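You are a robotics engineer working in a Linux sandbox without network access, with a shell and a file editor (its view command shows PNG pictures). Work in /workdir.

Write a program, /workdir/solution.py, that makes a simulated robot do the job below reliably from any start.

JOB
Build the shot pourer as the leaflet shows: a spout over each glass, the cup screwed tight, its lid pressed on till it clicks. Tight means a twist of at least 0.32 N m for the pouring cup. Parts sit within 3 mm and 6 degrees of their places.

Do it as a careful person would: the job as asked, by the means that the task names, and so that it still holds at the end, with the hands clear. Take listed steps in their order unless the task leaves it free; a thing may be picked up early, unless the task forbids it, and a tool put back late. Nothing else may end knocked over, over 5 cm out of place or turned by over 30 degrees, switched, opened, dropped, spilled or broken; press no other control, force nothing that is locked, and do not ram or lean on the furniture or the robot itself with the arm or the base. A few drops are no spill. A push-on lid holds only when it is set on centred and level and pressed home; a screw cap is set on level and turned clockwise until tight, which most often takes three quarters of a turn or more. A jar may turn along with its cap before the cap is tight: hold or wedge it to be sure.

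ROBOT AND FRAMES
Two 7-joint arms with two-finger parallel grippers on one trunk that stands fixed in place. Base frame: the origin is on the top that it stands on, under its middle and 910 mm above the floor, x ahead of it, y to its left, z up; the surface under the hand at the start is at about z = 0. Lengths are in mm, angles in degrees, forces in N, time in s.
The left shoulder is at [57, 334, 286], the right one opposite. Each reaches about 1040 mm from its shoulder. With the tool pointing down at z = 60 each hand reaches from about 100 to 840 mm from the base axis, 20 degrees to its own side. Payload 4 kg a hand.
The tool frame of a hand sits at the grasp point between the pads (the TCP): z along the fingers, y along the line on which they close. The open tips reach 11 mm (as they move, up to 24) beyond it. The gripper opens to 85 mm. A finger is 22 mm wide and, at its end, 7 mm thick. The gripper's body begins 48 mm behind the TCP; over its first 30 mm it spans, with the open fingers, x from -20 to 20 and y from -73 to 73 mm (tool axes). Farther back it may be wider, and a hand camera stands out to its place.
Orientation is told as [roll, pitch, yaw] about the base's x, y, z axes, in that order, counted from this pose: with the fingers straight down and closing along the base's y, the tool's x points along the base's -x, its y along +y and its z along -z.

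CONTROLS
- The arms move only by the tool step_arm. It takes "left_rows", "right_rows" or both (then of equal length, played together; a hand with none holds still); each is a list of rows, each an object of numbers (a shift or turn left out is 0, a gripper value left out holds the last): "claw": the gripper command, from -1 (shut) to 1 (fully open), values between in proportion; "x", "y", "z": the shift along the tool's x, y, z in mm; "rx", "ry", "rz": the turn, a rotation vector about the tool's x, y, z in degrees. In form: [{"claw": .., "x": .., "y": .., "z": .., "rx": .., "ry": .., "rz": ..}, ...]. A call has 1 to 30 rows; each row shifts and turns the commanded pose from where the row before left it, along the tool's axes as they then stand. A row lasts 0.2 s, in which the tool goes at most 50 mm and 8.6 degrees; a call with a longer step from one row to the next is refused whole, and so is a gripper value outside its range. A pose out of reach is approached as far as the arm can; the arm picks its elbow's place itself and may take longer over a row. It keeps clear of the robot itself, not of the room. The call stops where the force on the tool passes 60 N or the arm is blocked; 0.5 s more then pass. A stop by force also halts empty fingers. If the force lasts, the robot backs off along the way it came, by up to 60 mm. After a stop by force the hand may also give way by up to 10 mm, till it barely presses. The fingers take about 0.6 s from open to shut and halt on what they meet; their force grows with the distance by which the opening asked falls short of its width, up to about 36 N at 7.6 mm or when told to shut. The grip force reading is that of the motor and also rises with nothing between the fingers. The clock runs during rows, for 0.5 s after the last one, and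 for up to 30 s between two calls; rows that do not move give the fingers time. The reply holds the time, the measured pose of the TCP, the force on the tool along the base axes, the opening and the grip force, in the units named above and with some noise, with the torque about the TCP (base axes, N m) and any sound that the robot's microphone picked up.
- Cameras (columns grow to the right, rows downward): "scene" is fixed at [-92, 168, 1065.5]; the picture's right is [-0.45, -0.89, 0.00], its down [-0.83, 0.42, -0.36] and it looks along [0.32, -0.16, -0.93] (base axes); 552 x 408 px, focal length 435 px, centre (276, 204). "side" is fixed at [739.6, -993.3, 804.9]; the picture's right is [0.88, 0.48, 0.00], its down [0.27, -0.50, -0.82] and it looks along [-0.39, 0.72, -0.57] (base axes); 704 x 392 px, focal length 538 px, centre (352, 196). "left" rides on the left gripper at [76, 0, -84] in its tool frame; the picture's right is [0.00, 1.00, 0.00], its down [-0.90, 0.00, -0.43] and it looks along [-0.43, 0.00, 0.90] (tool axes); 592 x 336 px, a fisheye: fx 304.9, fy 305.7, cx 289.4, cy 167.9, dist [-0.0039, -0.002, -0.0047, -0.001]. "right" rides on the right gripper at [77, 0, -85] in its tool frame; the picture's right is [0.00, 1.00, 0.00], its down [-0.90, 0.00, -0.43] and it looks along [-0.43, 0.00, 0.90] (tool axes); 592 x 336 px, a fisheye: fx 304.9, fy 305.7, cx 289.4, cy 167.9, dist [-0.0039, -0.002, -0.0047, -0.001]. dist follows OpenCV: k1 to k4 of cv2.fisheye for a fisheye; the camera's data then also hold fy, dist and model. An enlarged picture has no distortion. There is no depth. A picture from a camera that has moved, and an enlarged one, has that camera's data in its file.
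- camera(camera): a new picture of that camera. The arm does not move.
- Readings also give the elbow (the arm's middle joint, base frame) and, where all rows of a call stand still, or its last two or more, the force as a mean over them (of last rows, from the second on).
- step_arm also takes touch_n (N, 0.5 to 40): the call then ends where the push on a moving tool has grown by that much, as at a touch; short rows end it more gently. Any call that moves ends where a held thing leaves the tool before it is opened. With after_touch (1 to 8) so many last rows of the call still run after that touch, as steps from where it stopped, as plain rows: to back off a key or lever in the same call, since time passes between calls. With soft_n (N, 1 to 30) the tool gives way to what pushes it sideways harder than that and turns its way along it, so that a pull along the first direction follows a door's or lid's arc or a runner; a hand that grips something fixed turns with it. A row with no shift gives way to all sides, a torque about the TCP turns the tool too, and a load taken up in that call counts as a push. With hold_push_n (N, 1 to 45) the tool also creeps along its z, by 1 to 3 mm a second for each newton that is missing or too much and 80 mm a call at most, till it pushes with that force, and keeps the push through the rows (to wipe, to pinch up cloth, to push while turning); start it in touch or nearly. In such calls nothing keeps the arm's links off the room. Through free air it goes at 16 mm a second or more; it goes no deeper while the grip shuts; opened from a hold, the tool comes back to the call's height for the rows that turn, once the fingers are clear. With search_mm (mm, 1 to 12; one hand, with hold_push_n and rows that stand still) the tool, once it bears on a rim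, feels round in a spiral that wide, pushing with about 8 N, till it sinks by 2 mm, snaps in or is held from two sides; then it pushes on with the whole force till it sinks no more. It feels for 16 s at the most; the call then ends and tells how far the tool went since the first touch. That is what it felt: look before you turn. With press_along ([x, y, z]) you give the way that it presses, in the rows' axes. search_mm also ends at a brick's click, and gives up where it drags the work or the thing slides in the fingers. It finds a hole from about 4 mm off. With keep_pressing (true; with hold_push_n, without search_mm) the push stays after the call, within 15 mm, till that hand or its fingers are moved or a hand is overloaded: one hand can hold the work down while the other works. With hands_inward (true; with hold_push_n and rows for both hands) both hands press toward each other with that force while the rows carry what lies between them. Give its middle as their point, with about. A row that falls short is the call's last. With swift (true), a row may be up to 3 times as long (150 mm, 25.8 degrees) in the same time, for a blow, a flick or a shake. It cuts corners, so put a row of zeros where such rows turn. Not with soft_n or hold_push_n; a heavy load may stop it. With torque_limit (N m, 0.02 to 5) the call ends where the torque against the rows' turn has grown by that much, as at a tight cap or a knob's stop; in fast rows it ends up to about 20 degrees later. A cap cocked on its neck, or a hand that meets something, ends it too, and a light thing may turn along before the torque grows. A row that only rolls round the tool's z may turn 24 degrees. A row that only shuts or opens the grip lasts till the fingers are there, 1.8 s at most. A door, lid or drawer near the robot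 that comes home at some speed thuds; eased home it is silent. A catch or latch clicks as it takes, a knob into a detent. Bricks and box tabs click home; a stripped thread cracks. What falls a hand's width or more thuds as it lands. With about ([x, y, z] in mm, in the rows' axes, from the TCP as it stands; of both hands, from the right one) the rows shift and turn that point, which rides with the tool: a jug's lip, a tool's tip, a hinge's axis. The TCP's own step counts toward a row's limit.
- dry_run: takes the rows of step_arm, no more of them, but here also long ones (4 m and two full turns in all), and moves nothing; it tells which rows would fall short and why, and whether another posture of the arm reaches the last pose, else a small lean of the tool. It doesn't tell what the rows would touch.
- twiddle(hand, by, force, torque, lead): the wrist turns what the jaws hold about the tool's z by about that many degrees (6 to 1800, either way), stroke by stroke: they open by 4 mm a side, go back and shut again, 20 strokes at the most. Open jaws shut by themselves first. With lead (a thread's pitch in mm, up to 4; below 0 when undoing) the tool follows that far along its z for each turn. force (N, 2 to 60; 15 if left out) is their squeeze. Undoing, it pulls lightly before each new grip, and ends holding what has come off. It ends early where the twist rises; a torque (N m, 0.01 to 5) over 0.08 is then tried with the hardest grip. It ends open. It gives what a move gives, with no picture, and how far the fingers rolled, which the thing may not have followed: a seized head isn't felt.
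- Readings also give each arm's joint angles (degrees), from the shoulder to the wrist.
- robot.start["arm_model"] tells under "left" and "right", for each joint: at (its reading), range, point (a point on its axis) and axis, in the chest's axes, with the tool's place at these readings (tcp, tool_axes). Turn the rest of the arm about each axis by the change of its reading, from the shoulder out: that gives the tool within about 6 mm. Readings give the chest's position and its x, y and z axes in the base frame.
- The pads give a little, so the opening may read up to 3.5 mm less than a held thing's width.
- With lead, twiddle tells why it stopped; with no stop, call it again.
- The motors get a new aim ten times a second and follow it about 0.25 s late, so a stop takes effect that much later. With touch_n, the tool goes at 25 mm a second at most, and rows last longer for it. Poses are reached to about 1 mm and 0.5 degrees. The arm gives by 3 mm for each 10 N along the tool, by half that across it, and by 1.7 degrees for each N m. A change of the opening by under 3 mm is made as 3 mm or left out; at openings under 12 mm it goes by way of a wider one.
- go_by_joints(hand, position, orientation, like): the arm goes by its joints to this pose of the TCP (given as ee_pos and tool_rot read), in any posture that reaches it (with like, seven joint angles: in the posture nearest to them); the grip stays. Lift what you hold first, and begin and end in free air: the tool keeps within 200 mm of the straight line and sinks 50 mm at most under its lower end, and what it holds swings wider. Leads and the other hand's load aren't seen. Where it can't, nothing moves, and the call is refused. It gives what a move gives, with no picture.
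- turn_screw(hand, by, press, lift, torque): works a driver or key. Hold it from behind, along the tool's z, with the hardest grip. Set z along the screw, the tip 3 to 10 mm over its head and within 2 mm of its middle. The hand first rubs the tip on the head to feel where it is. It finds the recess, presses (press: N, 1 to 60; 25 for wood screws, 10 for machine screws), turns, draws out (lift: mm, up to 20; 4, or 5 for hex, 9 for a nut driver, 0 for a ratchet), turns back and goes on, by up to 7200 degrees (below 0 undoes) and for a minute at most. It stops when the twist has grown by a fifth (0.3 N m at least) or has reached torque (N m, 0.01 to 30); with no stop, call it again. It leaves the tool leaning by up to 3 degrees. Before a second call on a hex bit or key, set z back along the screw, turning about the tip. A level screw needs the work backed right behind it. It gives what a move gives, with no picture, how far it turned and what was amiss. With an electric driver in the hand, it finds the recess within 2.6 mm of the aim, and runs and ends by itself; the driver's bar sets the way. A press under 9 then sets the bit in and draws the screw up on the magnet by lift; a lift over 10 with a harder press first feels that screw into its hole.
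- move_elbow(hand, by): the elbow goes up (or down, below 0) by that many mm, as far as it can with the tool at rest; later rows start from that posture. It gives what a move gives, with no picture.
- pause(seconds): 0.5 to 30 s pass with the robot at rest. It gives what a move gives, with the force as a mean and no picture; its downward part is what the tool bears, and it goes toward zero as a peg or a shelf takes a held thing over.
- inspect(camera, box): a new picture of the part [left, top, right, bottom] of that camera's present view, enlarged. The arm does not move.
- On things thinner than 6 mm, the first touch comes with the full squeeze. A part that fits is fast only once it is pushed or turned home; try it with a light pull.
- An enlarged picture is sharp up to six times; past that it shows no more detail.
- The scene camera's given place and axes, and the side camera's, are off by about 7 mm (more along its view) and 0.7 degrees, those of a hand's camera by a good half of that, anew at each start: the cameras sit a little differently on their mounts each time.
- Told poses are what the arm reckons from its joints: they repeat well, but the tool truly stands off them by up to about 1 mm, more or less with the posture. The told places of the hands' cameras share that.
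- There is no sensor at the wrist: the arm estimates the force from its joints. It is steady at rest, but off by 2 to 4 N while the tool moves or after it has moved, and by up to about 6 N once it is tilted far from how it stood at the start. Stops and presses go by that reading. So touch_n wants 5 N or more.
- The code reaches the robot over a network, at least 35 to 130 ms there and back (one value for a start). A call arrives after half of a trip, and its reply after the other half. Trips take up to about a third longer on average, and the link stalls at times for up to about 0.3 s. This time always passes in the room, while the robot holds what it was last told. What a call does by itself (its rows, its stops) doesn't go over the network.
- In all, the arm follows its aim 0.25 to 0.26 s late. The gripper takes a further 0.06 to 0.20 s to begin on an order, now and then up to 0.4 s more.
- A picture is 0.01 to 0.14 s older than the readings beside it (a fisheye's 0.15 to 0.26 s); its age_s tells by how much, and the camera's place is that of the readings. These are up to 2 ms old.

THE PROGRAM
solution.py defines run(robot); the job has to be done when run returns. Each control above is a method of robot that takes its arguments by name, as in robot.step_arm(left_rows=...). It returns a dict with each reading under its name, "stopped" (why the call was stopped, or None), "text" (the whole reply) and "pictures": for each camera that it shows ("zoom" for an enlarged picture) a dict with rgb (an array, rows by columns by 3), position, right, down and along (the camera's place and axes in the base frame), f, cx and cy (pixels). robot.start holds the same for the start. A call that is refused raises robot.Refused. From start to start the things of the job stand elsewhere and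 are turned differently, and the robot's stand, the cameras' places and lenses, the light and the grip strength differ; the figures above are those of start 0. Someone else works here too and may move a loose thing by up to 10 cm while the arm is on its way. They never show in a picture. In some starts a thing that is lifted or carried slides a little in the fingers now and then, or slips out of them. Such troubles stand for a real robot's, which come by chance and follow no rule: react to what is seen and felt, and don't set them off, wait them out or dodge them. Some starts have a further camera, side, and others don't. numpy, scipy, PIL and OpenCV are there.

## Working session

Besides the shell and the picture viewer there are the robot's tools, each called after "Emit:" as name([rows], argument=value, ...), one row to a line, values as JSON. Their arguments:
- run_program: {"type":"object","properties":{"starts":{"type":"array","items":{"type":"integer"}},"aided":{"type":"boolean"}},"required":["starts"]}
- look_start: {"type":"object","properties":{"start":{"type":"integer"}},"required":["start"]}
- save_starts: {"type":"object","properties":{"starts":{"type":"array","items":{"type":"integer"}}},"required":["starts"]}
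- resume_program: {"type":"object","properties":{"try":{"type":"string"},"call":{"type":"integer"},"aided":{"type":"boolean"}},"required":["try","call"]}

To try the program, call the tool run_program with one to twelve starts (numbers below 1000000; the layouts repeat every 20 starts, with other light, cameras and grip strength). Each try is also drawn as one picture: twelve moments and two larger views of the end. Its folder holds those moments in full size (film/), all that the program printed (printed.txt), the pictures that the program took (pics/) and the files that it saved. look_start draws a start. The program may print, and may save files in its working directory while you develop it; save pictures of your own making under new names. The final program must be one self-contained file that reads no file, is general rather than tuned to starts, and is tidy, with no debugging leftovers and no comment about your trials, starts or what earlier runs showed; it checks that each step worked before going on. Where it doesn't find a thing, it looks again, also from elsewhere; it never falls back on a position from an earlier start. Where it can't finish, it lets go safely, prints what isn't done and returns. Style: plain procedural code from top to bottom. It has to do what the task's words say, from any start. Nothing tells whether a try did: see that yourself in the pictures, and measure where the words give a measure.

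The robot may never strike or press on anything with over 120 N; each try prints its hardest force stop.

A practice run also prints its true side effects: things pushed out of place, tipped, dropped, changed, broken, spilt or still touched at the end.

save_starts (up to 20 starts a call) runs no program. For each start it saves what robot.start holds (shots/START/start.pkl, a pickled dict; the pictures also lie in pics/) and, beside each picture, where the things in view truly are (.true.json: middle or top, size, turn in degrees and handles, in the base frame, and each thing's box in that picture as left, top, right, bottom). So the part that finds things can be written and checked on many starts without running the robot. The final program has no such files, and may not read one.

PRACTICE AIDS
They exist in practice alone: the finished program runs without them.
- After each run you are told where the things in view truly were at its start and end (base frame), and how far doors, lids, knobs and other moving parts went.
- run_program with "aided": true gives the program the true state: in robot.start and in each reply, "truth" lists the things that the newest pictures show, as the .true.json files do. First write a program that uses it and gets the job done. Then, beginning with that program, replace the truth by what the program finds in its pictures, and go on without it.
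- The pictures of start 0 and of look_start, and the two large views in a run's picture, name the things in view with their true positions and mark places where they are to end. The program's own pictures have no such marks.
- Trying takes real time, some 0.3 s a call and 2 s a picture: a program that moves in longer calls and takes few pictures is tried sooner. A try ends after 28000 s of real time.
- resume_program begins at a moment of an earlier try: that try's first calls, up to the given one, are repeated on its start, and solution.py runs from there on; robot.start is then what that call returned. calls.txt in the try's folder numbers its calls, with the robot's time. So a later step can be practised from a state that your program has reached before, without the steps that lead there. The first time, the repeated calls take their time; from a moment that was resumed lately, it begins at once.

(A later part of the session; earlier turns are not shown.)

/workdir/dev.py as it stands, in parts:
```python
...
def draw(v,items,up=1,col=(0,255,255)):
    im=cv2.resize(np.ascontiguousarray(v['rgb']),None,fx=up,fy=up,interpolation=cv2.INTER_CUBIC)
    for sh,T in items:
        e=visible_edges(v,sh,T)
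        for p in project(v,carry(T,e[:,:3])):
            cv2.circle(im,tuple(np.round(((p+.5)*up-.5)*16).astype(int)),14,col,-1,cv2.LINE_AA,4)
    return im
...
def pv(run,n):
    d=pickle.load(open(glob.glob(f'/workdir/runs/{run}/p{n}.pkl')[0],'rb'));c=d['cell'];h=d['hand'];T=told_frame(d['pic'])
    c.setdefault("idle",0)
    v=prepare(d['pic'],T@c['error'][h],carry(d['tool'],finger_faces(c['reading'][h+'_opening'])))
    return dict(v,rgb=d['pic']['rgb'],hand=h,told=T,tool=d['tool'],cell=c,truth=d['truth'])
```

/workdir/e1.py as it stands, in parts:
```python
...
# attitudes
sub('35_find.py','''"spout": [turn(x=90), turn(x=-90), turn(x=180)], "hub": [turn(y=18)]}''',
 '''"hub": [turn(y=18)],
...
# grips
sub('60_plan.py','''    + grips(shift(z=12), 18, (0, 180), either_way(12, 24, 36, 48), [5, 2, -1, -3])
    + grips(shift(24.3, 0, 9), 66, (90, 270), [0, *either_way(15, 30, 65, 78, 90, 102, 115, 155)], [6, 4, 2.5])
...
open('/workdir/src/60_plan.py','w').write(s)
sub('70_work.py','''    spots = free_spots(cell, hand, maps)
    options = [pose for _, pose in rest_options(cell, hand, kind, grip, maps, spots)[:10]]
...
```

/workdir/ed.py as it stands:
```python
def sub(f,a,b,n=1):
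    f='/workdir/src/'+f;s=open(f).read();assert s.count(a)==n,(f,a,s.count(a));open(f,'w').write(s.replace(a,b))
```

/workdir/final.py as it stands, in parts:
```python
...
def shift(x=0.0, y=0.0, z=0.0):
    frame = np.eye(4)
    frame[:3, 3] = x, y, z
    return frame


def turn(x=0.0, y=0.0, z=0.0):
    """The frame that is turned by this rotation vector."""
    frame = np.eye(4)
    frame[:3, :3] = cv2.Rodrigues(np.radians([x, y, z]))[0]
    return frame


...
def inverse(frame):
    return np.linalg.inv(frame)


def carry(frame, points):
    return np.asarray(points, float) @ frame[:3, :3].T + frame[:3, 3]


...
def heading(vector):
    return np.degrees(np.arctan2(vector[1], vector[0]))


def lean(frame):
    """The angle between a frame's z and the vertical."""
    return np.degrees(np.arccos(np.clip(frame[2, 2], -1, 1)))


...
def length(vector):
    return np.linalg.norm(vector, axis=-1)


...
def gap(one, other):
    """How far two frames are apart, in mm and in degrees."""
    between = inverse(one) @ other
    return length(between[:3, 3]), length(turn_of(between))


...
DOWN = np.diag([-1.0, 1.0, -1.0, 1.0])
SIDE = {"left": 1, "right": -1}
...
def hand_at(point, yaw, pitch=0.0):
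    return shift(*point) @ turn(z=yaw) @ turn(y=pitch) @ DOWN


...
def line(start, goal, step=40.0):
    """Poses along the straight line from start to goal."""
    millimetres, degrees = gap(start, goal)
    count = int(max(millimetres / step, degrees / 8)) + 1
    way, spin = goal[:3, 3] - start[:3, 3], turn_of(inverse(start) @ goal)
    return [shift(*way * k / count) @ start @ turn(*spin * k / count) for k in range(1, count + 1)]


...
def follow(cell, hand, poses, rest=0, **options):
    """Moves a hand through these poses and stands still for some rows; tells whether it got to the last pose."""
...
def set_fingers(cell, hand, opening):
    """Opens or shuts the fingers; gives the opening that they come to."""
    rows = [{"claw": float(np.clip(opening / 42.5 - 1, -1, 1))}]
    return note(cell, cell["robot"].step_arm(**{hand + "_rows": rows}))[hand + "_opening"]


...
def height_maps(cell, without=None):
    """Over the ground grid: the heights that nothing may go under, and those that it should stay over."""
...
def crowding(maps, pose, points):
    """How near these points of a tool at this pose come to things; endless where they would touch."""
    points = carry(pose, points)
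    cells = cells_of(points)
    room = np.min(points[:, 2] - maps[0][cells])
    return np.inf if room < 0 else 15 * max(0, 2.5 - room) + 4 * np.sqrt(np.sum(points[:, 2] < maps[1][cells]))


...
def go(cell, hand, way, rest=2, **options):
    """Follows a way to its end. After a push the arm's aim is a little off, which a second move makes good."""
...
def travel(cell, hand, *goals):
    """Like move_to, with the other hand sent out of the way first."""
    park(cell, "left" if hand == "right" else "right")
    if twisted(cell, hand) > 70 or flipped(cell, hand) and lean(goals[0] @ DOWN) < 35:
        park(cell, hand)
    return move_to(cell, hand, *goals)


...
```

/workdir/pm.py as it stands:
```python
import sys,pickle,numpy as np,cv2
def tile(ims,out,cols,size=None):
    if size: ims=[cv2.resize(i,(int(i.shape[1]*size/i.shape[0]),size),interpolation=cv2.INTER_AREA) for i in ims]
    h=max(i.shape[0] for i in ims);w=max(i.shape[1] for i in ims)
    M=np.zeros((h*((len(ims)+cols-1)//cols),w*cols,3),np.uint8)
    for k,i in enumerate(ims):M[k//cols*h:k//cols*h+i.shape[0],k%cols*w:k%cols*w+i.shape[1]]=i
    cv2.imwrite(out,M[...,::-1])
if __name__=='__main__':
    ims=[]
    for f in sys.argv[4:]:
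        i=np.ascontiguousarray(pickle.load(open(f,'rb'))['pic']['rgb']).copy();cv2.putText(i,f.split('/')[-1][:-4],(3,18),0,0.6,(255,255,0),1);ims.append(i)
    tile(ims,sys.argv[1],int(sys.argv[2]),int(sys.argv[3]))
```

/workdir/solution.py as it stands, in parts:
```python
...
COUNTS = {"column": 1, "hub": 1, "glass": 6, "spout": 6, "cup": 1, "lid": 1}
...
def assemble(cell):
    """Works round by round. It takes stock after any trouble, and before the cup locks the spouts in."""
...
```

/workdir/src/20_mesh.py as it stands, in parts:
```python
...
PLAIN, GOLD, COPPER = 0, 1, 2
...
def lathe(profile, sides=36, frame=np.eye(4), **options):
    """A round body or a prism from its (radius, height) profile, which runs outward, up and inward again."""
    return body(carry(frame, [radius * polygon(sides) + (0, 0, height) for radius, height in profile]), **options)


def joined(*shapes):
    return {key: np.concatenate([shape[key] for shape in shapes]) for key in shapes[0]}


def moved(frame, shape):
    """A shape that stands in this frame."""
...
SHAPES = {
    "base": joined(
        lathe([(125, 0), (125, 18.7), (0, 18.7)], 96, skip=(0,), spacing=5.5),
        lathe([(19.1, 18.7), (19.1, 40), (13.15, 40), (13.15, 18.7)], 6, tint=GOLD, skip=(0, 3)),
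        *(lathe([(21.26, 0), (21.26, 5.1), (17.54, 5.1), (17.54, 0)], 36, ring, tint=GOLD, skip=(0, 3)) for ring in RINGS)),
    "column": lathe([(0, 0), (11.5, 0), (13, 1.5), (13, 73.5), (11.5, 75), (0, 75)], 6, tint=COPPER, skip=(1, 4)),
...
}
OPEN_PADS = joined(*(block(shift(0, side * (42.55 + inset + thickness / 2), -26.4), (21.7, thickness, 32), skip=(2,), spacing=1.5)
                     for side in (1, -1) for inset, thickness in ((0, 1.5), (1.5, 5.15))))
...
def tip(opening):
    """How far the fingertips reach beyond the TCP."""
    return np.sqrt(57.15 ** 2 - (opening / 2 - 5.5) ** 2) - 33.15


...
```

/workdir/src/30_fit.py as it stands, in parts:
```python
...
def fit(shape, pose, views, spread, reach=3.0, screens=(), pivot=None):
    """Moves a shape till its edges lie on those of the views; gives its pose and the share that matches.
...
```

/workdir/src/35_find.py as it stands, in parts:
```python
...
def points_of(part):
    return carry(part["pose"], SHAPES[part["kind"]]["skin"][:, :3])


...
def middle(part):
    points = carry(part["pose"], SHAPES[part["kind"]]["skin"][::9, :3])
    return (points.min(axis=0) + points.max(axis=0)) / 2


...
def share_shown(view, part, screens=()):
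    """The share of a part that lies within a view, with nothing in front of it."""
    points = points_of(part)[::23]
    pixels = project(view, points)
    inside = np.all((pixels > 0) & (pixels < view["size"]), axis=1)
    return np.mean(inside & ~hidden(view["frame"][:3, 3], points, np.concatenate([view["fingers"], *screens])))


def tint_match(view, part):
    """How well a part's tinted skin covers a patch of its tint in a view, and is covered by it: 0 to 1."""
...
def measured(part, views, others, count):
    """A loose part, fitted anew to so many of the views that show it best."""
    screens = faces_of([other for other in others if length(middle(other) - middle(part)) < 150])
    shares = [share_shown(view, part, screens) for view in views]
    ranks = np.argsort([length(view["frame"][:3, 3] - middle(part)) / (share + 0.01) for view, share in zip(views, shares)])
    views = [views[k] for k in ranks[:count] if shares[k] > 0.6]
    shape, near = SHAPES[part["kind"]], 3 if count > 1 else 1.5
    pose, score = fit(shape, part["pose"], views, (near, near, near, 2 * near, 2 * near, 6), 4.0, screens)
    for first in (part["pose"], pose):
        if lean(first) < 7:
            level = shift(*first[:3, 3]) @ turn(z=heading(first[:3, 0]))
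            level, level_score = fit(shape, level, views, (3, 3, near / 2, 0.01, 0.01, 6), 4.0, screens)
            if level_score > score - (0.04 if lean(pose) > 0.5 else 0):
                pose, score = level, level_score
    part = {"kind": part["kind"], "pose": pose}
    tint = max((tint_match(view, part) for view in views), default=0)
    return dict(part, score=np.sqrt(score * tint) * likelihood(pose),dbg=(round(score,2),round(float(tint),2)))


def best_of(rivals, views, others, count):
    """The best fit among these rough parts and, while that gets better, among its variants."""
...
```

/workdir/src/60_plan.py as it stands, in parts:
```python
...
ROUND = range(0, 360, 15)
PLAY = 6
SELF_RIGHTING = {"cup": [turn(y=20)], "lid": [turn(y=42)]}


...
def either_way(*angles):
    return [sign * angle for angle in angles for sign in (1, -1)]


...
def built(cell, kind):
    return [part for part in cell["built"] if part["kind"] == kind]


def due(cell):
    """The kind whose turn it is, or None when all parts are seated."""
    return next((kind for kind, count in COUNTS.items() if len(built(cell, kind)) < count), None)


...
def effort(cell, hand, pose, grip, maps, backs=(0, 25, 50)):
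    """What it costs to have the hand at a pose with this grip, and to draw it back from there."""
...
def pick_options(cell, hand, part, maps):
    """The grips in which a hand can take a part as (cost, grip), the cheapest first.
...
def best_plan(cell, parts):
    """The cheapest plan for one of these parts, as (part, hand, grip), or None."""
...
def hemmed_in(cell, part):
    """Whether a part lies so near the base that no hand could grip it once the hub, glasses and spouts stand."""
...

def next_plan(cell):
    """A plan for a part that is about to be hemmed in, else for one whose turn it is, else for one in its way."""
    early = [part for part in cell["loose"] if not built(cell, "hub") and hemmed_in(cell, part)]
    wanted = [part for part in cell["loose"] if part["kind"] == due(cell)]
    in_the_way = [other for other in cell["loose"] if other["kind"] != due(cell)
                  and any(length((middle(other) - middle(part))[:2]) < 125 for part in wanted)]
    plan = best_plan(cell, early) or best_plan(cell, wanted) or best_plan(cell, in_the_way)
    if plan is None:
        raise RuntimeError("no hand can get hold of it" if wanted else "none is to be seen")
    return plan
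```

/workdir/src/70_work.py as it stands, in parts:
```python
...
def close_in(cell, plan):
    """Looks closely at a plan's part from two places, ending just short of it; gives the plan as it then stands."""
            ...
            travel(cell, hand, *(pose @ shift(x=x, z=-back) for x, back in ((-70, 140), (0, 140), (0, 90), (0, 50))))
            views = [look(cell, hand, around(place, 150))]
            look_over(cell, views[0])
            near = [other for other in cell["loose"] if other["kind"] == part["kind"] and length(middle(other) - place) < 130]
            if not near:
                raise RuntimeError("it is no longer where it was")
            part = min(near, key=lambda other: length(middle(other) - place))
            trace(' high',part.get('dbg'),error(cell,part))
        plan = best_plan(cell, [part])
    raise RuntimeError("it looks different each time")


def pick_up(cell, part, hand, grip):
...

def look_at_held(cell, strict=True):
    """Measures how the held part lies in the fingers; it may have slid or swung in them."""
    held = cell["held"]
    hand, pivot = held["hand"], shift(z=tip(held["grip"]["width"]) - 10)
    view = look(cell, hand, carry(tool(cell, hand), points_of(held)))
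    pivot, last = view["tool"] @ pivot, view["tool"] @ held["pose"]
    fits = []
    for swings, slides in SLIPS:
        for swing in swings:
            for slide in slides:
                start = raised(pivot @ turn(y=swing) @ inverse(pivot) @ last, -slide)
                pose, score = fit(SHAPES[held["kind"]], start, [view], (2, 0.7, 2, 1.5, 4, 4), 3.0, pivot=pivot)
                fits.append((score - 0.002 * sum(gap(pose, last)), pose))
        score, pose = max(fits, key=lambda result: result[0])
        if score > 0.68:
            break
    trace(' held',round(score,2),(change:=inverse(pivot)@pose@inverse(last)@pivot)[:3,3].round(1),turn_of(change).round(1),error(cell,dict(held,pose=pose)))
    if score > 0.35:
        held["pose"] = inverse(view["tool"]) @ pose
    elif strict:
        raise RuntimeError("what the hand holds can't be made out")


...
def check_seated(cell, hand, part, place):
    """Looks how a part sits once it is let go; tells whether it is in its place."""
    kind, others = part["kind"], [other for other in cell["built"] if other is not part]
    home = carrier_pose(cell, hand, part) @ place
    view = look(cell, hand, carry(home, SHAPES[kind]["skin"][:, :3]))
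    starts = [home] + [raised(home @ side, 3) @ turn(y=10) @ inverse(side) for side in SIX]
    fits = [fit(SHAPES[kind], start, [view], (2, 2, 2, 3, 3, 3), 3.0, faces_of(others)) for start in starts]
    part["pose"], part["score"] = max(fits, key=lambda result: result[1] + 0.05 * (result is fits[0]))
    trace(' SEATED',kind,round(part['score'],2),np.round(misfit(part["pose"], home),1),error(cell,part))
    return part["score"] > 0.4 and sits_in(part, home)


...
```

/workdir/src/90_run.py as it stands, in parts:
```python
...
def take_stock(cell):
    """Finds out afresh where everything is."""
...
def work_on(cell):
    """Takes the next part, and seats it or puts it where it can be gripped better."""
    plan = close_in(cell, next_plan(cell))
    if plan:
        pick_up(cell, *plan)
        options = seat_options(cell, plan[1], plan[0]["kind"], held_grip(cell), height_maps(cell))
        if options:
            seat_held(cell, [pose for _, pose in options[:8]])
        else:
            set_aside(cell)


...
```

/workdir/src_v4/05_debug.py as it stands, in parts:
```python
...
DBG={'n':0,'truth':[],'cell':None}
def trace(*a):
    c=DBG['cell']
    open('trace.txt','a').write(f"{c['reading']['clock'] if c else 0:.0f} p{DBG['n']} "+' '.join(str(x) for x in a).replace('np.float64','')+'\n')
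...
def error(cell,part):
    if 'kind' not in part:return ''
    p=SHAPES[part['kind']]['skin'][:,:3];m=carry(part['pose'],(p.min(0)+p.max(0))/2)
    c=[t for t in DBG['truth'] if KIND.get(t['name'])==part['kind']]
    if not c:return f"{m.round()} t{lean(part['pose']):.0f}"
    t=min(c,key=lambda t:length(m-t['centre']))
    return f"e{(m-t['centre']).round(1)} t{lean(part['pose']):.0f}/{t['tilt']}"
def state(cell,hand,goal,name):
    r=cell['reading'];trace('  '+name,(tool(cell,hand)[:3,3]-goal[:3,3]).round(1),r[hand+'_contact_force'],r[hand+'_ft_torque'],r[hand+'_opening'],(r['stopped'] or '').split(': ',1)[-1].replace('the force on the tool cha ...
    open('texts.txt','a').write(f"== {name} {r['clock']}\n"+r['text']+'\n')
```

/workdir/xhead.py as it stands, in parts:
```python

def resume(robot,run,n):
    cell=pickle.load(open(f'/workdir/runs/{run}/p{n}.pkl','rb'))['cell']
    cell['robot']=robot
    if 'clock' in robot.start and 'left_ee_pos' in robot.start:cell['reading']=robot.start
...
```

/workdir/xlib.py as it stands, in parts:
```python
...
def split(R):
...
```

```bash
cd /workdir && grep -v "  line\|  bit\|elbow\|untwist\|lower\|held\|carrier" runs/025_start110/trace.txt | awk '{n=substr($2,2)+0} n>=18 && n<=45' | cut -c1-170; grep "survey" runs/025_start110/trace.txt | tail -3 | cut -c1-200; python - <<'E'
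from dev import *
ims=[]
for n in (166,167,168,177,178,179):
    v=pv('025_start103',n);ims.append(cv2.resize(v['rgb'],(480,int(480*v['rgb'].shape[0]/v['rgb'].shape[1]))))
H=max(i.shape[0] for i in ims);ims=[np.pad(i,((0,H-i.shape[0]),(0,0),(0,0))) for i in ims]
cv2.imwrite('v/a.png',np.vstack([np.hstack(ims[:3]),np.hstack(ims[3:])])[...,::-1])
E
```

```text
75 p18 survey [440. -80.] [('hu', 83, 303, 334, 0), ('cu', 71, 447, -304, 0), ('sp', 81, 314, -497, 0), ('sp', 82, 167, -289, 9), ('sp', 89, 489, -84, 0), ('sp', 84, 303,
75 p18 plan spout right 393 aside [490. -84.  31.] lean 0 w 66
111 p19  high (0.8, 0.99) e[-1.1 -1.2 -3.7] t10/0
111 p19 plan column left 0 seat [428. 219.  82.] lean 0 w 26
122 p20  high (0.92, 0.89) e[-0.7  0.2 -0.4] t0/0
122 p20 plan column left -11 seat [428. 220.  82.] lean 0 w 26
126 p21  close (0.89, 0.93) (0.89, 0.9) e[-0.6  0.3 -0.5] t0/0 e[-0.7  0.1 -0.1] t0/0
126 p21 plan column left -14 seat [428. 220.  82.] lean 0 w 26
134 p21  grip 25.9 [0.4 0. ]
149 p25  in column 0 [ 0.4 -0.4  0.3] left
154 p27  SEATED column 0.9 [ 0.3 -0.   0.1] e[-0.5 -0.5 -0.4] t0/0
154 p27 plan hub left 356 aside [308. 335.  56.] lean 14 w 26
161 p28  high (0.69, 0.98) e[-0.6  0.2 -1.1] t0/0
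161 p28 plan hub left 346 aside [308. 336.  57.] lean 14 w 26
165 p29  close (0.75, 0.93) (0.63, 0.97) e[-1.2 -0.1 -0.7] t0/0 e[-0.5  0.1 -1.1] t0/0
165 p29 plan hub left 83 seat [303. 335.  56.] lean 0 w 26
171 p30  close (0.8, 0.9) (0.77, 0.93) e[-1.3  0.1 -1. ] t0/0 e[-1.3  0.  -0.9] t0/0
171 p30 plan hub left 344 aside [307. 335.  58.] lean 14 w 26
178 p31  close (0.74, 0.93) (0.77, 0.93) e[-1.3 -0.  -0.8] t0/0 e[-1.3  0.  -0.9] t0/0
178 p31 plan hub left 343 aside [307. 335.  58.] lean 14 w 26
187 p31  grip 25.7 [0.8 0.4]
196 p33  aside [265. 275.   9.] 0 tool 15 -0.5 True
199 p33 plan hub right 100 seat [265. 275.  57.] lean 0 w 26
210 p34  high (0.71, 0.97) e[-0.8 -0.8 -1.1] t0/0
210 p34 plan hub right 79 seat [265. 272.  56.] lean 0 w 26
215 p35  close (0.81, 0.93) (0.71, 0.95) e[-0.4 -1.3 -0.7] t0/0 e[-0.5 -1.1 -0.5] t1/0
215 p35 plan hub right 75 seat [266. 272.  57.] lean 0 w 26
224 p35  grip 25.9 [0.8 0.3]
238 p39  in hub 0 [0.7 0.2 0.4] right
242 p41  SEATED hub 0.75 [ 0.4 -0.   0.5] e[ 0.1 -0.9  0.2] t1/0
242 p41 plan glass left -1 seat [362. 193.  72.] lean 0 w 44
258 p42  high (0.56, 0.75) e[-0.8 -0.  -0.3] t0/0
258 p42 plan glass left -10 seat [362. 194.  72.] lean 0 w 44
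262 p43  close (0.83, 0.93) (0.71, 0.85) e[-0.5  0.5  0.5] t0/0 e[-0.6  0.3  1. ] t0/0
262 p43 plan glass left -13 seat [362. 194.  73.] lean 0 w 44
270 p43  grip 43.5 [0.2 0.2]
1329 p265 survey [440. -80.] [('cu', 83, 447, -304, 0), ('sp', 84, 489, -85, 0), ('li', 68, 438, -509, 0)]
1360 p273 survey [440. -80.] [('cu', 71, 447, -304, 0), ('sp', 87, 489, -84, 0), ('li', 67, 437, -508, 0)]
1395 p281 survey [440. -80.] [('cu', 59, 447, -304, 0), ('sp', 87, 488, -84, 0), ('li', 73, 437, -508, 0)]
```

View /workdir/v/a.png

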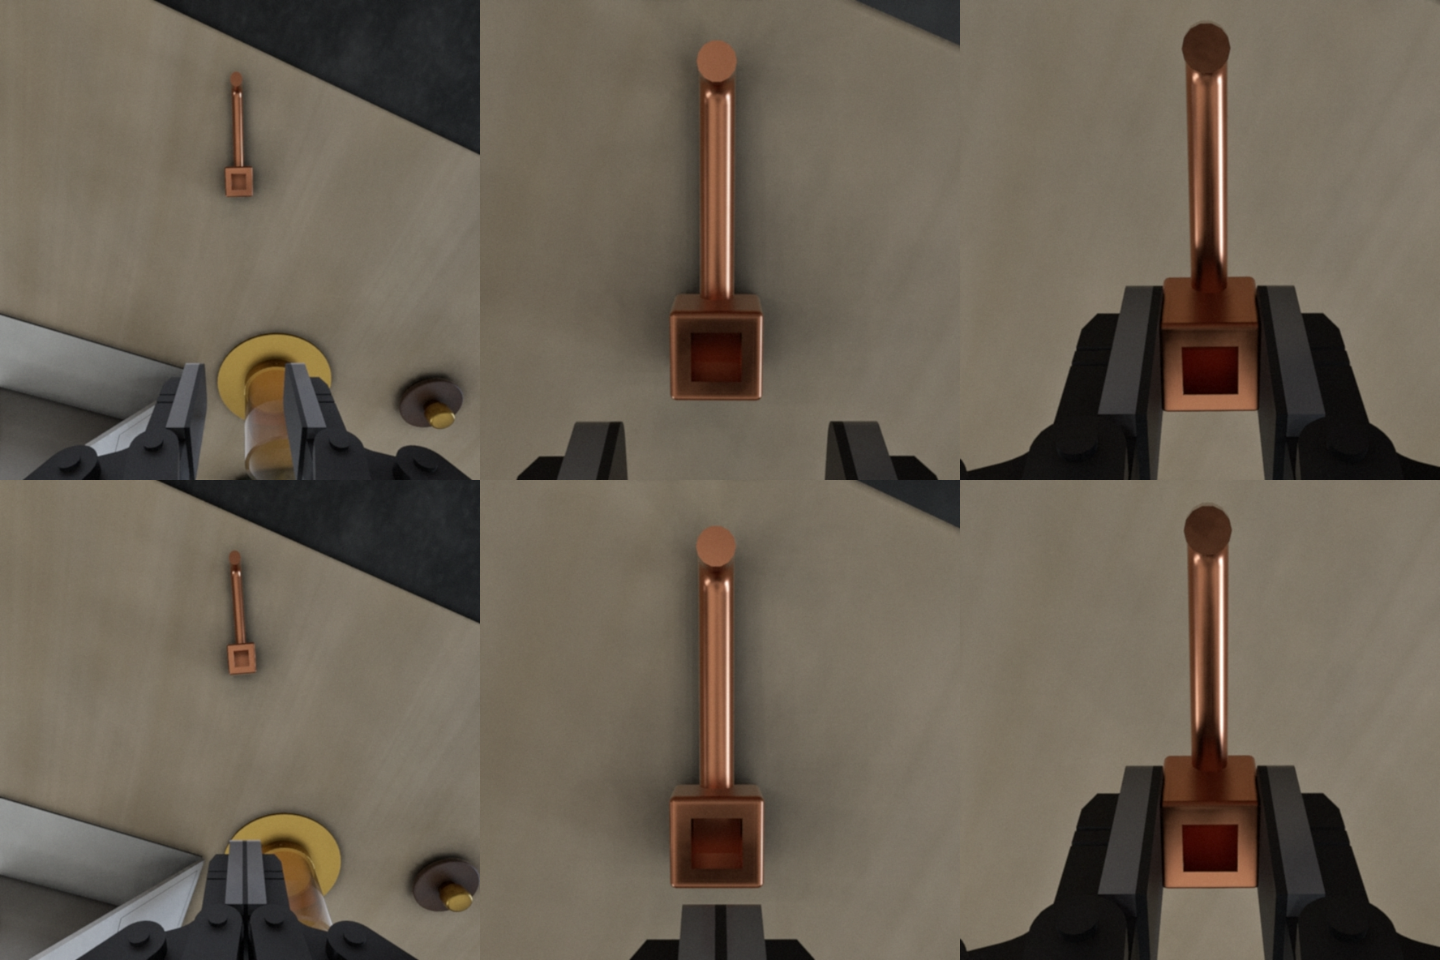

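```bash
cd /workdir && cat > h1.py <<'E'
from dev import *
import re,multiprocessing as mp
HOLE = lathe([(4.86, 1), (4.86, 0), (6, 0)], 4, skip=(0, 2), spacing=1.2)
def job(a):
    run,n,stage=a
    try:
        v=pv(run,n);w=pv(run,n+1)
    except Exception as e:return []
    out=[]
    for part in w['cell']['loose']:
        if part['kind']!='spout' or share_shown(v,part)<0.9:continue
        T=[t for t in v['truth'] if t['name']=='copper spout']
        if not T:continue
        t=min(T,key=lambda t:length(middle(part)-t['centre']))
        if length(middle(part)-t['centre'])>10:continue
        s=fit(HOLE,part['pose']@shift(z=20.4)@turn(x=180),[v],(1,1,1,.01,.01,1),2.0)[1]
        b=fit(HOLE,part['pose'],[v],(1,1,1,.01,.01,1),2.0)[1]
        out.append((stage,int(lean(part['pose'])),t['tilt'],round(s,2),round(b,2),run,n))
    return out
if __name__=='__main__':
    J=[]
    for d in glob.glob('runs/02[35]_start*'):
        for l in open(d+'/trace.txt'):
            w=l.split()
            if len(w)>3 and w[2] in('high','close'):J.append((d[5:],int(w[1][1:]),w[2]))
    R=sum(mp.Pool(8).map(job,J),[])
    pickle.dump(R,open('v/h1.pkl','wb'))
    for st in('high','close'):
        for lo,hi in((0,45),(45,135)):
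            a=np.array([r[3] for r in R if r[0]==st and lo<=r[2]<hi]);print(st,lo,len(a),np.percentile(a,[50,90,99,100]))
    print([r for r in R if r[2]>135])
    print(sorted([r for r in R if r[2]<135],key=lambda r:-r[3])[:12])
E
nproc; OMP_NUM_THREADS=1 OPENBLAS_NUM_THREADS=1 python h1.py
```

```text
2
high 0 331 [0.01 0.04 0.26 0.53]
high 45 65 [0.53 0.96 0.99 0.99]
close 0 8 [0.03 0.16 0.28 0.29]
close 45 5 [0.87 0.93 0.95 0.95]
[('high', 7, 175, 0.95, 0.3, '025_start103', 166), ('high', 11, 175, 0.94, 0.29, '025_start103', 177), ('high', 9, 175, 0.88, 0.96, '025_start103', 279), ('close', 7, 175, 0.7, 0.15, '025_start103', 280), ('close', 13, 175, 0.55, 0.35, '025_start103', 281), ('close', 9, 175, 0.51, 0.17, '025_start103', 282)]
[('high', 91, 90, 0.99, 0.93, '025_start107', 203), ('high', 91, 90, 0.99, 0.97, '025_start115', 166), ('high', 89, 90, 0.98, 0.97, '025_start104', 125), ('high', 88, 90, 0.98, 0.98, '025_start107', 178), ('high', 90, 90, 0.98, 0.1, '023_start87', 173), ('high', 89, 90, 0.98, 0.98, '023_start81', 133), ('high', 92, 90, 0.96, 0.99, '025_start101', 138), ('close', 90, 90, 0.95, 0.69, '023_start83', 160), ('high', 90, 90, 0.95, 0.94, '025_start114', 161), ('high', 92, 90, 0.91, 0.99, '025_start117', 137), ('close', 90, 90, 0.91, 0.89, '025_start107', 156), ('high', 87, 90, 0.91, 0.93, '025_start107', 193)]
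```

```bash
cd /workdir && python - <<'E'
from ed import sub
sub('20_mesh.py','''OPEN_PADS = ''','''HOLE_ON_TOP = lathe([(6, 20.4), (4.86, 20.4), (4.86, 19.4)], 4, skip=(0, 2), spacing=1.2)
OPEN_PADS = ''')
sub('35_find.py','''    tint = max((tint_match(view, part) for view in views), default=0)
''','''    tint = max((tint_match(view, part) for view in views), default=0)
    if part["kind"] == "spout" and lean(pose) < 45:  # upside down it has much the same outline, but shows its hole
        score *= np.interp(fit(HOLE_ON_TOP, pose, views, (1.5, 1.5, 1, 0.01, 0.01, 1), 2.5, screens)[1], (0.3, 0.6), (1, 0.35))
''')
E
cat > h2.py <<'E'
from dev import *
import re,multiprocessing as mp
def job(a):
    run,n,stage=a
    v=pv(run,n);out=[];c=v['cell']
    if not c['trying']:return []
    part=min(c['loose'],key=lambda p:length(middle(p)-c['trying'][1][:3,3]))
    if part['kind']!='spout':return []
    T=[t for t in v['truth'] if t['name']=='copper spout']
    if not T:return []
    t=min(T,key=lambda t:length(middle(part)-t['centre']))
    if length(middle(part)-t['centre'])>12:return []
    others=[o for o in c['built']+c['loose'] if o is not part]
    b=best_of([part],[v],others,1)
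    h=fit(HOLE_ON_TOP,b['pose'],[v],(1.5,1.5,1,.01,.01,1),2.5)[1]
    return [(stage,int(lean(part['pose'])),int(lean(b['pose'])),t['tilt'],round(float(b['score']),2),round(h,2),round(float(length(middle(b)-t['centre'])),1),run[4:],n)]
if __name__=='__main__':
    J=[]
    for d in glob.glob('runs/02[35]_start*'):
        for l in open(d+'/trace.txt'):
            w=l.split()
            if len(w)>3 and w[2] in('high','close'):J.append((d[5:],int(w[1][1:]),w[2]))
    R=sum(mp.Pool(2).map(job,J),[])
    pickle.dump(R,open('v/h2.pkl','wb'))
    for st in('high','close'):
        a=np.array([r[5] for r in R if r[0]==st and r[3]<45]);print(st,len(a),np.percentile(a,[50,90,99,100]))
    for r in R:
        if r[3]>135 or abs(r[2]-r[3])>20 or (r[3]<45 and r[5]>.3):print(r)
E
time OMP_NUM_THREADS=1 OPENBLAS_NUM_THREADS=1 python h2.py
```

```text
high 183 [0.02 0.15 0.26 0.27]
close 188 [0.05 0.09 0.31 0.49]
('high', 176, 175, 175, 0.7, 0.78, 5.4, 'start103', 166)
('close', 7, 175, 175, 0.78, 0.51, 5.5, 'start103', 167)
('high', 0, 170, 175, 0.72, 0.29, 5.8, 'start103', 177)
('close', 11, 174, 175, 0.77, 0.61, 5.2, 'start103', 178)
('high', 2, 177, 175, 0.74, 0.59, 6.9, 'start103', 208)
('high', 2, 177, 175, 0.69, 0.65, 2.6, 'start103', 217)
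('close', 7, 179, 175, 0.68, 0.48, 7.5, 'start103', 218)
('high', 7, 171, 175, 0.69, 0.84, 4.9, 'start103', 248)
('close', 11, 173, 175, 0.74, 0.49, 5.1, 'start103', 249)
('high', 8, 175, 175, 0.66, 0.4, 4.7, 'start103', 279)
('close', 9, 175, 175, 0.75, 0.21, 3.6, 'start103', 280)
('close', 7, 171, 175, 0.73, 0.51, 2.8, 'start103', 281)
('close', 13, 174, 175, 0.74, 0.16, 4.5, 'start103', 282)
('close', 9, 173, 175, 0.75, 0.71, 2.6, 'start103', 283)
('close', 0, 0, 0, 0.9, 0.34, 5.3, 'start91', 164)
('high', 11, 0, 90, 0.6, 0.03, 2.3, 'start107', 145)
('close', 13, 13, 14, 0.7, 0.49, 5.9, 'start114', 146)
real	1m47.627s
user	3m20.917s
sys	0m5.540s
```

```bash
cd /workdir && cat > h3.py <<'E'
from dev import *
def test():
  for a,b in((166,167),(177,178),(217,218),(248,249),(279,280)):
    V=[pv('025_start103',n) for n in(a,b)];c=V[0]['cell']
    part=min(c['loose'],key=lambda p:length(middle(p)-c['trying'][1][:3,3]))
    DBG['truth']=V[1]['truth']
    p=best_of([part],V[:1],[],1);e1=error(c,p)
    both=best_of([p],V,[],2);alone=best_of([p,both],V[1:],[],1)
    print(e1,round(p['score'],2),'|',error(c,both),round(both['score'],2),both['dbg'],'|',error(c,alone),round(alone['score'],2))
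  return V,both
test()
SHAPES['spout']=joined(SHAPES['spout'],moved(shift(z=20.4)@turn(x=180),HOLE_ON_TOP),lathe([(0,0.3),(3.35,0.3),(3.35,1.3)],16,shift(54),tint=COPPER,skip=(2,),spacing=1.3))
V,both=test()
cv2.imwrite('v/a.png',np.hstack([cv2.resize(draw(v,[(SHAPES['spout'],both['pose'])],2),(700,700)) for v in V])[...,::-1])
E
python h3.py
```

```text
e[-2.5 -0.2 -1.5] t175/175 0.7 | e[-2.5  0.2 -1.1] t176/175 0.73 (0.84, 0.99) | e[-2.5  0.3 -1.3] t176/175 0.78
e[-1.5 -1.4 -3.1] t171/175 0.72 | e[-1.9  0.9 -1.7] t176/175 0.67 (0.7, 0.99) | e[-1.9  0.8 -1.6] t176/175 0.78
e[-2.   0.4  0.7] t178/175 0.69 | e[-2.3  0.2 -1.6] t175/175 0.72 (0.82, 1.0) | e[-2.6  0.1 -2.2] t174/175 0.75
e[-3.5 -0.3  0.6] t172/175 0.69 | e[-3.7 -0.2 -2. ] t174/175 0.73 (0.83, 1.0) | e[-3.8 -0.2 -2.3] t174/175 0.75
e[-2.3  0.7 -5.6] t176/175 0.66 | e[-3.  -0.9 -0.8] t176/175 0.61 (0.57, 1.0) | e[-3.4 -0.9 -1.1] t175/175 0.76
e[-2.5 -0.2 -1.4] t175/175 0.71 | e[-2.5  0.  -0.8] t175/175 0.73 (0.82, 1.0) | e[-2.5  0.3 -1.3] t176/175 0.78
e[-1.5 -1.3 -5.1] t173/175 0.72 | e[-1.8  0.5 -0.6] t176/175 0.68 (0.73, 0.99) | e[-1.8  0.7 -1.1] t176/175 0.77
e[-2.3  0.2  0. ] t177/175 0.71 | e[-2.3  0.2 -0.9] t175/175 0.74 (0.86, 1.0) | e[-2.2  0.1 -0.7] t175/175 0.76
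e[-1.9 -0.2 -4.3] t178/175 0.72 | e[-3.1 -0.2 -0.2] t175/175 0.74 (0.85, 1.0) | e[-3.2 -0.2 -0.4] t175/175 0.75
e[ 0.5  0.9 -9.9] t173/175 0.69 | e[  0.7   0.9 -10.9] t176/175 0.57 (0.52, 0.98) | e[-3.6 -1.  -1.4] t175/175 0.76
```

View /workdir/v/a.png

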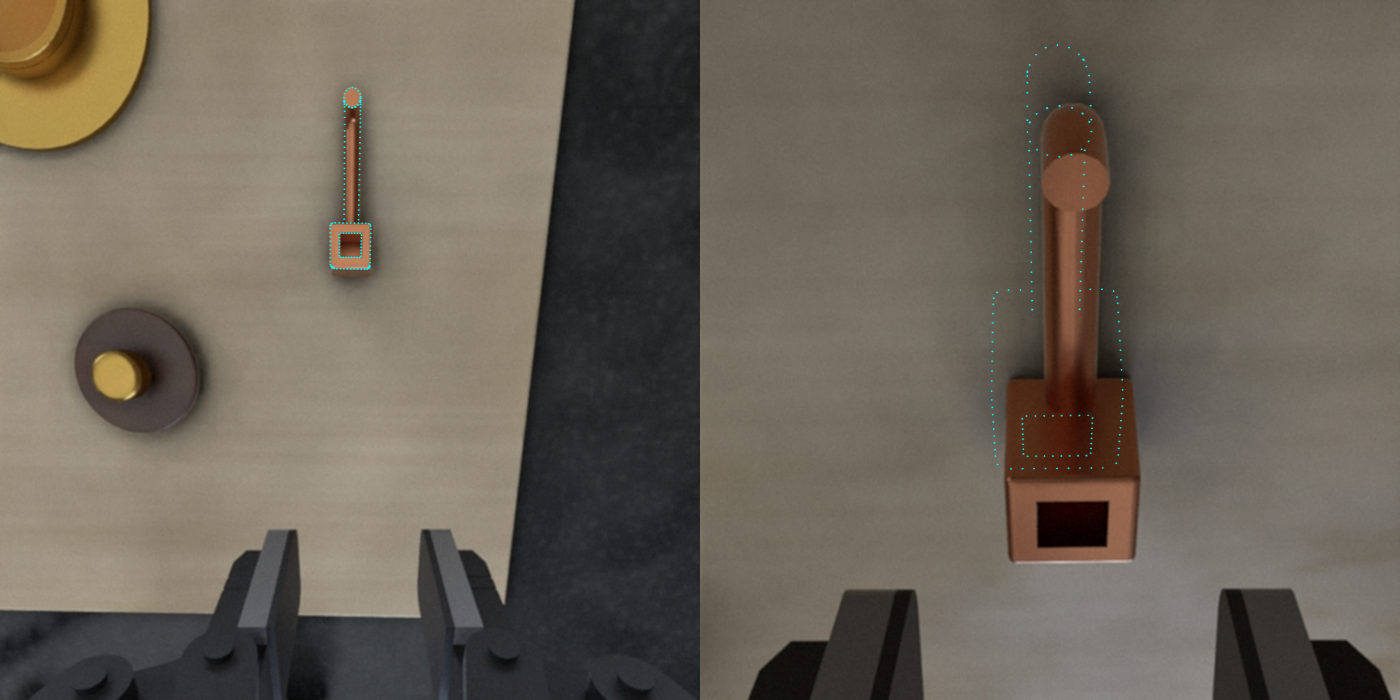

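```bash
cd /workdir && python - <<'E'
from ed import sub
sub('70_work.py','''        plan = best_plan(cell, [part])
    raise''','''        plan = best_plan(cell, [part])
        if plan is None and len(views) == 1 and np.less(gap(part["pose"] @ grip["frame"], pose), (15, 20)).all():
            plan = part, hand, grip  # one view is too rough to give up on
    raise''')
sub('60_plan.py','if not built(cell, "hub") and hemmed_in(cell, part)]','if hemmed_in(cell, part)]')
sub('70_work.py','return part["score"] > 0.4 and sits_in','return part["score"] > (0.3 if kind == "cup" else 0.4) and sits_in')
E
cat > h4.py <<'E'
from dev import *
import time
trace=lambda *a:print(*a)
v=pv('025_start110',281);c=v['cell'];c['idle']=0
part=[p for p in c['loose'] if p['kind']=='spout'][0];print(part['pose'])
t=time.time();print(hemmed_in(c,part),time.time()-t)
maps=height_maps(c,without=part)
shut={'width':0,'open':0}
for b in range(0,360,30):
    way=turn(z=b)[:3,0]
    pts=points_of(part)
    free=[k for k in range(10,121,10) if crowding(maps,shift(*(k*way+(0,0,3))),pts)==np.inf]
    far=(min(free) if free else 130)-10
    ok=[k for k in range(20,far+1,20) if any(pick_options(c,h,dict(part,pose=shift(*k*way)@part['pose']),maps) for h in SIDE)]
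    print(b,far,ok)
for dy in range(-100,101,20):
    best=[]
    for h in SIDE:
        for yaw in range(0,360,15):
            for pitch in range(-45,46,15):
                for roll in (-30,-15,0,15,30):
                    pose=hand_at((489,-108+dy,9+6),yaw,pitch)@turn(x=roll)@shift(z=-tip(0))
                    e=effort(c,h,pose,shut,maps,[0])
                    if e<np.inf:best.append((int(e),h,yaw,pitch,roll))
    print(dy,len(best),sorted(best)[:3])
E
python h4.py
```

```text
[[   0.04   -1.     -0.    489.12]
 [   1.      0.04    0.   -108.31]
 [  -0.     -0.      1.      9.09]
 [   0.      0.      0.      1.  ]]
True 0.2387998104095459
0 10 []
30 10 []
60 20 []
90 120 [100, 120]
120 20 []
150 10 []
180 10 []
210 10 []
240 30 [20]
270 120 [20, 40, 60, 80, 100, 120]
300 20 [20]
330 10 []
-100 44 [(27, 'right', 255, 0, -15), (29, 'right', 270, 0, -15), (29, 'right', 285, 0, -15)]
-80 57 [(21, 'right', 285, 0, -15), (25, 'right', 120, 0, 15), (27, 'right', 345, 0, 0)]
-60 63 [(14, 'right', 120, 0, 15), (28, 'right', 345, 0, 0), (29, 'right', 135, 0, 15)]
-40 52 [(25, 'right', 135, 0, 15), (31, 'right', 330, 0, 0), (32, 'right', 0, 0, 0)]
-20 21 [(33, 'right', 345, 0, 0), (39, 'left', 15, 0, 0), (40, 'right', 330, 0, 0)]
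0 15 [(48, 'left', 15, 0, 0), (53, 'right', 0, 0, 0), (55, 'left', 0, 0, 0)]
20 14 [(57, 'left', 15, 0, 0), (66, 'right', 15, 0, 0), (74, 'left', 30, 0, 0)]
40 4 [(56, 'left', 15, 0, 0), (66, 'right', 15, 0, 0), (77, 'left', 30, 0, 0)]
60 10 [(49, 'left', 30, 0, 0), (67, 'right', 30, 0, 0), (73, 'right', 315, 0, 0)]
80 15 [(37, 'right', 330, 0, 0), (60, 'left', 330, 0, 0), (69, 'right', 315, 0, 0)]
100 32 [(22, 'right', 345, 0, 0), (36, 'left', 345, 0, 0), (37, 'right', 0, 0, 15)]
```

```bash
cd /workdir && python - <<'E'
from ed import sub
sub('60_plan.py','''def next_plan(cell):''','''def pushes(cell, part, frame, far, maps):
    """Ways for shut fingers to push a part so far along a frame's x, as (cost, hand, start, end)."""
    points, with_it, options = carry(inverse(frame), points_of(part)), height_maps(cell), []
    spot = carry(frame, (points[abs(points[:, 1]) < 8, 0].min() - 18, 0, points[:, 2].min() + 6))
    for hand in SIDE:
        for start in (hand_at(spot, yaw, pitch) @ shift(z=-tip(0)) for yaw in ROUND for pitch in (0, *either_way(15, 30))):
            end = shift(*(far + 10) * frame[:3, 0]) @ start
            cost = effort(cell, hand, start, SHUT, with_it)
            if cost < np.inf:
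                cost += max(effort(cell, hand, pose, SHUT, maps) for pose in line(start, end, 10))
                options.append((cost + far, hand, start, end))
    return [option for option in options if option[0] < np.inf]


def push_options(cell, part):
    """Ways to push a part that no hand can grip to a place where one can."""
    maps, options = height_maps(cell, without=part), []
    for frame in (shift(*part["pose"][:3, 3]) @ turn(z=bearing) for bearing in ROUND):
        for far in range(10, 130, 10):
            pushed = dict(part, pose=shift(*far * frame[:3, 0]) @ part["pose"])
            if crowding(maps, shift(z=3), points_of(pushed)) == np.inf:
                break
            if far % 40 == 0 and any(pick_options(cell, hand, pushed, maps) for hand in SIDE):
                options += pushes(cell, part, frame, far, maps)
                break
    return options


def next_plan(cell):''')
sub('60_plan.py','''    plan = best_plan(cell, early) or best_plan(cell, wanted) or best_plan(cell, in_the_way)
    if plan is None:
        raise RuntimeError("no hand can get hold of it" if wanted else "none is to be seen")
    return plan
''','''    if not wanted:
        raise RuntimeError("none is to be seen")
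    return best_plan(cell, early) or best_plan(cell, wanted) or best_plan(cell, in_the_way)
''')
sub('60_plan.py','''PLAY = 6
''','''PLAY = 6
SHUT = {"width": 0, "open": 0}
''')
sub('70_work.py','''def look_at_held(cell''','''def push_free(cell):
    """Pushes a part whose turn it is out of its corner, once a second look has shown no way to grip it."""
    parts = [part for part in cell["loose"] if part["kind"] == due(cell) and cell["idle"] > 1]
    options = [option for part in parts for option in push_options(cell, part)]
    if not options:
        raise RuntimeError("no hand can get hold of it")
    chance = np.random.default_rng(cell["idle"])
    _, hand, start, end = min(options, key=lambda option: option[0] - chance.uniform(0, 5 * cell["idle"]))
    trace('push',hand,start[:3,3].round(),end[:3,3].round(),int(lean(start@DOWN)),len(options))
    set_fingers(cell, hand, 0)
    travel(cell, hand, start @ shift(z=-50))
    if follow(cell, hand, line(cell["aim"][hand], start, 10), touch_n=8):
        follow(cell, hand, line(cell["aim"][hand], end, 5), touch_n=8)
    state(cell,hand,end,'pushed')
    aim = cell["aim"][hand]
    go(cell, hand, line(aim, aim @ shift(z=-50), 20))


def look_at_held(cell''')
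sub('90_run.py','''    plan = close_in(cell, next_plan(cell))
    if plan:
''','''    plan = next_plan(cell)
    if plan is None:
        push_free(cell)
        take_stock(cell)
    plan = close_in(cell, plan)
    if plan:
''')
E
cat > h5.py <<'E'
from dev import *
import time
trace=lambda *a:print(*a)
v=pv('025_start110',281);c=v['cell'];c['idle']=0
part=[p for p in c['loose'] if p['kind']=='spout'][0]
t=time.time();o=push_options(c,part);print(len(o),time.time()-t)
for x in sorted(o,key=lambda x:x[0])[:6]:print(int(x[0]),x[1],x[2][:3,3],x[3][:3,3],heading((x[2]@DOWN)[:3,0]),lean(x[2]@DOWN))
E
python h5.py; sh callno.sh 025_start110 161;  sh callno.sh 025_start103 157; grep "p161\|p160" runs/025_start110/trace.txt
```

```text
2 1.6393167972564697
197 left [489.12 -32.99  38.77] [489.12 -82.99  38.77] 29.999999999999996 0.0
233 right [489.12 -32.99  38.77] [489.12 -82.99  38.77] 29.999999999999996 0.0
576 915.7 s inspect
555 812.5 s inspect
915 p160  carrier 0.68 [-0.   0.7 -0.1] [-0.2 -0.3  3.3] 0.5
915 p161  SEATED spout 0.83 [ 0.1 -0.2  0.8] e[-2.6 -0.8 -0.4] t1/1
915 p161 MISHAP spout no hand can get hold of it 
```

```bash
cd /workdir && cat > x7.py <<'E'
def run(robot):
    cell=resume(robot,*(('025_start110',161) if robot.start['clock']>900 else ('025_start103',157)))
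    if robot.start['clock']>900:
        cell['built'].append(cell['loose'].pop())
    COUNTS.pop('cup');COUNTS.pop('lid')
    TINTS_=dict(COUNTS)
    class C(dict):
        def __missing__(s,k):return 1
    globals()['COUNTS']=C(TINTS_)
    assemble(cell)
    print(due(cell))
E
cat src/[0-9]*.py xhead.py x7.py > solution.py; python -m py_compile solution.py
```

```text
(no output)
```

Emit:
resume_program(try="025_start110", call=576, aided=true)

```text
start 110: the program ran to its end; ended at 1442 s after 343 calls; force stops 0; side effects: none; picture: runs/026_start110/film.png
truly, at the start (base frame, mm): marble base middle [340.0, -80.0, 29.0], turned -90.0 degrees; walnut column middle [429.0, 220.0, 47.0], turned 151.0 degrees; brass hub middle [304.0, 335.0, 35.0], turned -67.0 degrees; shot glass middle [206.0, 81.0, 37.0], turned -91.0 degrees; copper spout middle [256.0, -494.0, 19.0], turned -96.0 degrees; shot glass middle [246.0, 140.0, 37.0], turned 85.0 degrees; copper spout middle [172.0, -286.0, 15.0], turned 30.0 degrees; shot glass middle [334.0, 103.0, 37.0], turned -90.0 degrees; copper spout middle [169.0, -424.0, 16.0], turned 148.0 degrees; shot glass middle [363.0, 194.0, 37.0], turned 75.0 degrees; copper spout middle [307.0, -276.0, 19.0], turned 10.0 degrees; shot glass middle [442.0, 108.0, 37.0], turned -42.0 degrees; copper spout middle [492.0, -85.0, 19.0], turned 88.0 degrees; shot glass middle [513.0, 221.0, 37.0], turned 62.0 degrees; copper spout middle [319.0, -500.0, 19.0], turned -44.0 degrees; pouring cup middle [450.0, -305.0, 57.0], turned -90.0 degrees
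truly, at the end (base frame, mm): marble base middle [339.0, -80.0, 29.0], turned -90.0 degrees; walnut column middle [339.0, -80.0, 66.0], turned -89.0 degrees; brass hub middle [339.0, -80.0, 113.0], turned -27.0 degrees; shot glass middle [339.0, 17.0, 57.0], turned 149.0 degrees; copper spout middle [279.0, -48.0, 117.0], turned 150.0 degrees; shot glass middle [338.0, -178.0, 57.0], turned -64.0 degrees; copper spout middle [282.0, -117.0, 117.0], turned -146.0 degrees; shot glass middle [424.0, -129.0, 57.0], turned 45.0 degrees; copper spout middle [343.0, -148.0, 117.0], turned -86.0 degrees; shot glass middle [424.0, -32.0, 57.0], turned -165.0 degrees; copper spout middle [335.0, -11.0, 117.0], turned 93.0 degrees; shot glass middle [254.0, -129.0, 57.0], turned -155.0 degrees; copper spout middle [508.0, -118.0, 19.0], turned 85.0 degrees; shot glass middle [255.0, -31.0, 57.0], turned -179.0 degrees; copper spout middle [396.0, -42.0, 117.0], turned 33.0 degrees; pouring cup middle [450.0, -305.0, 57.0], turned -90.0 degrees
Trouble with the spout: no hand can get hold of it
Trouble with the spout: no hand can get hold of it
Trouble with the spout: no hand can get hold of it
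Trouble with the spout: no hand can get hold of it
Trouble with the spout: no hand can get hold of it
Trouble with the spout: no hand can get hold of it
Trouble with the spout: no hand can get hold of it
Trouble with the spout: no hand can get hold of it
Trouble with the spout: no hand can get hold of it
Trouble with the spout: no hand can get hold of it
Trouble with the spout: no hand can get hold of it
Trouble with the spout: no hand can get hold of it
Trouble with the spout: no hand can get hold of it
Trouble with the spout: no hand can get hold of it
Trouble with the spout: no hand can get hold of it
spout
```

Emit:
resume_program(try="025_start103", call=555, aided=true)

```text
start 103: the program ran to its end; ended at 1089 s after 174 calls; force stops 0; side effects: none; picture: runs/027_start103/film.png
truly, at the start (base frame, mm): marble base middle [340.0, -30.0, 29.0], turned -90.0 degrees; walnut column middle [400.0, 387.0, 47.0], turned 75.0 degrees; brass hub middle [304.0, 345.0, 35.0], turned -90.0 degrees; shot glass middle [171.0, -51.0, 37.0], turned -116.0 degrees; copper spout middle [107.0, -169.0, 10.0], turned -107.0 degrees; shot glass middle [97.0, 191.0, 19.0], turned 104.0 degrees; copper spout middle [241.0, -227.0, 19.0], turned 1.0 degrees; shot glass middle [422.0, 222.0, 37.0], turned 139.0 degrees; copper spout middle [172.0, -335.0, 13.0], turned -20.0 degrees; shot glass middle [405.0, 311.0, 37.0], turned -86.0 degrees; copper spout middle [280.0, -443.0, 19.0], turned -85.0 degrees; shot glass middle [438.0, 150.0, 37.0], turned -90.0 degrees; copper spout middle [403.0, -453.0, 19.0], turned -41.0 degrees; shot glass middle [526.0, 290.0, 37.0], turned -140.0 degrees; copper spout middle [526.0, -385.0, 19.0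], turned -51.0 degrees; pouring cup middle [450.0, -255.0, 57.0], turned -90.0 degrees
truly, at the end (base frame, mm): marble base middle [340.0, -30.0, 29.0], turned -90.0 degrees; walnut column middle [339.0, -30.0, 66.0], turned 32.0 degrees; brass hub middle [339.0, -30.0, 113.0], turned -28.0 degrees; shot glass middle [339.0, -128.0, 57.0], turned -13.0 degrees; copper spout middle [397.0, 7.0, 117.0], turned 32.0 degrees; shot glass middle [339.0, 67.0, 57.0], turned 55.0 degrees; copper spout middle [281.0, -66.0, 117.0], turned -148.0 degrees; shot glass middle [424.0, -79.0, 57.0], turned 77.0 degrees; copper spout middle [338.0, 39.0, 117.0], turned 91.0 degrees; shot glass middle [255.0, 19.0, 57.0], turned -161.0 degrees; copper spout middle [400.0, -62.0, 117.0], turned -28.0 degrees; shot glass middle [424.0, 19.0, 57.0], turned 0.0 degrees; copper spout middle [342.0, -98.0, 117.0], turned -88.0 degrees; shot glass middle [254.0, -78.0, 57.0], turned 100.0 degrees; copper spout middle [279.0, 2.0, 117.0], turned 152.0 degrees; pouring cup middle [450.0, -255.0, 57.0], turned -90.0 degrees
Trouble with the spout: the right hand did not get where it was sent (None)
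None
```

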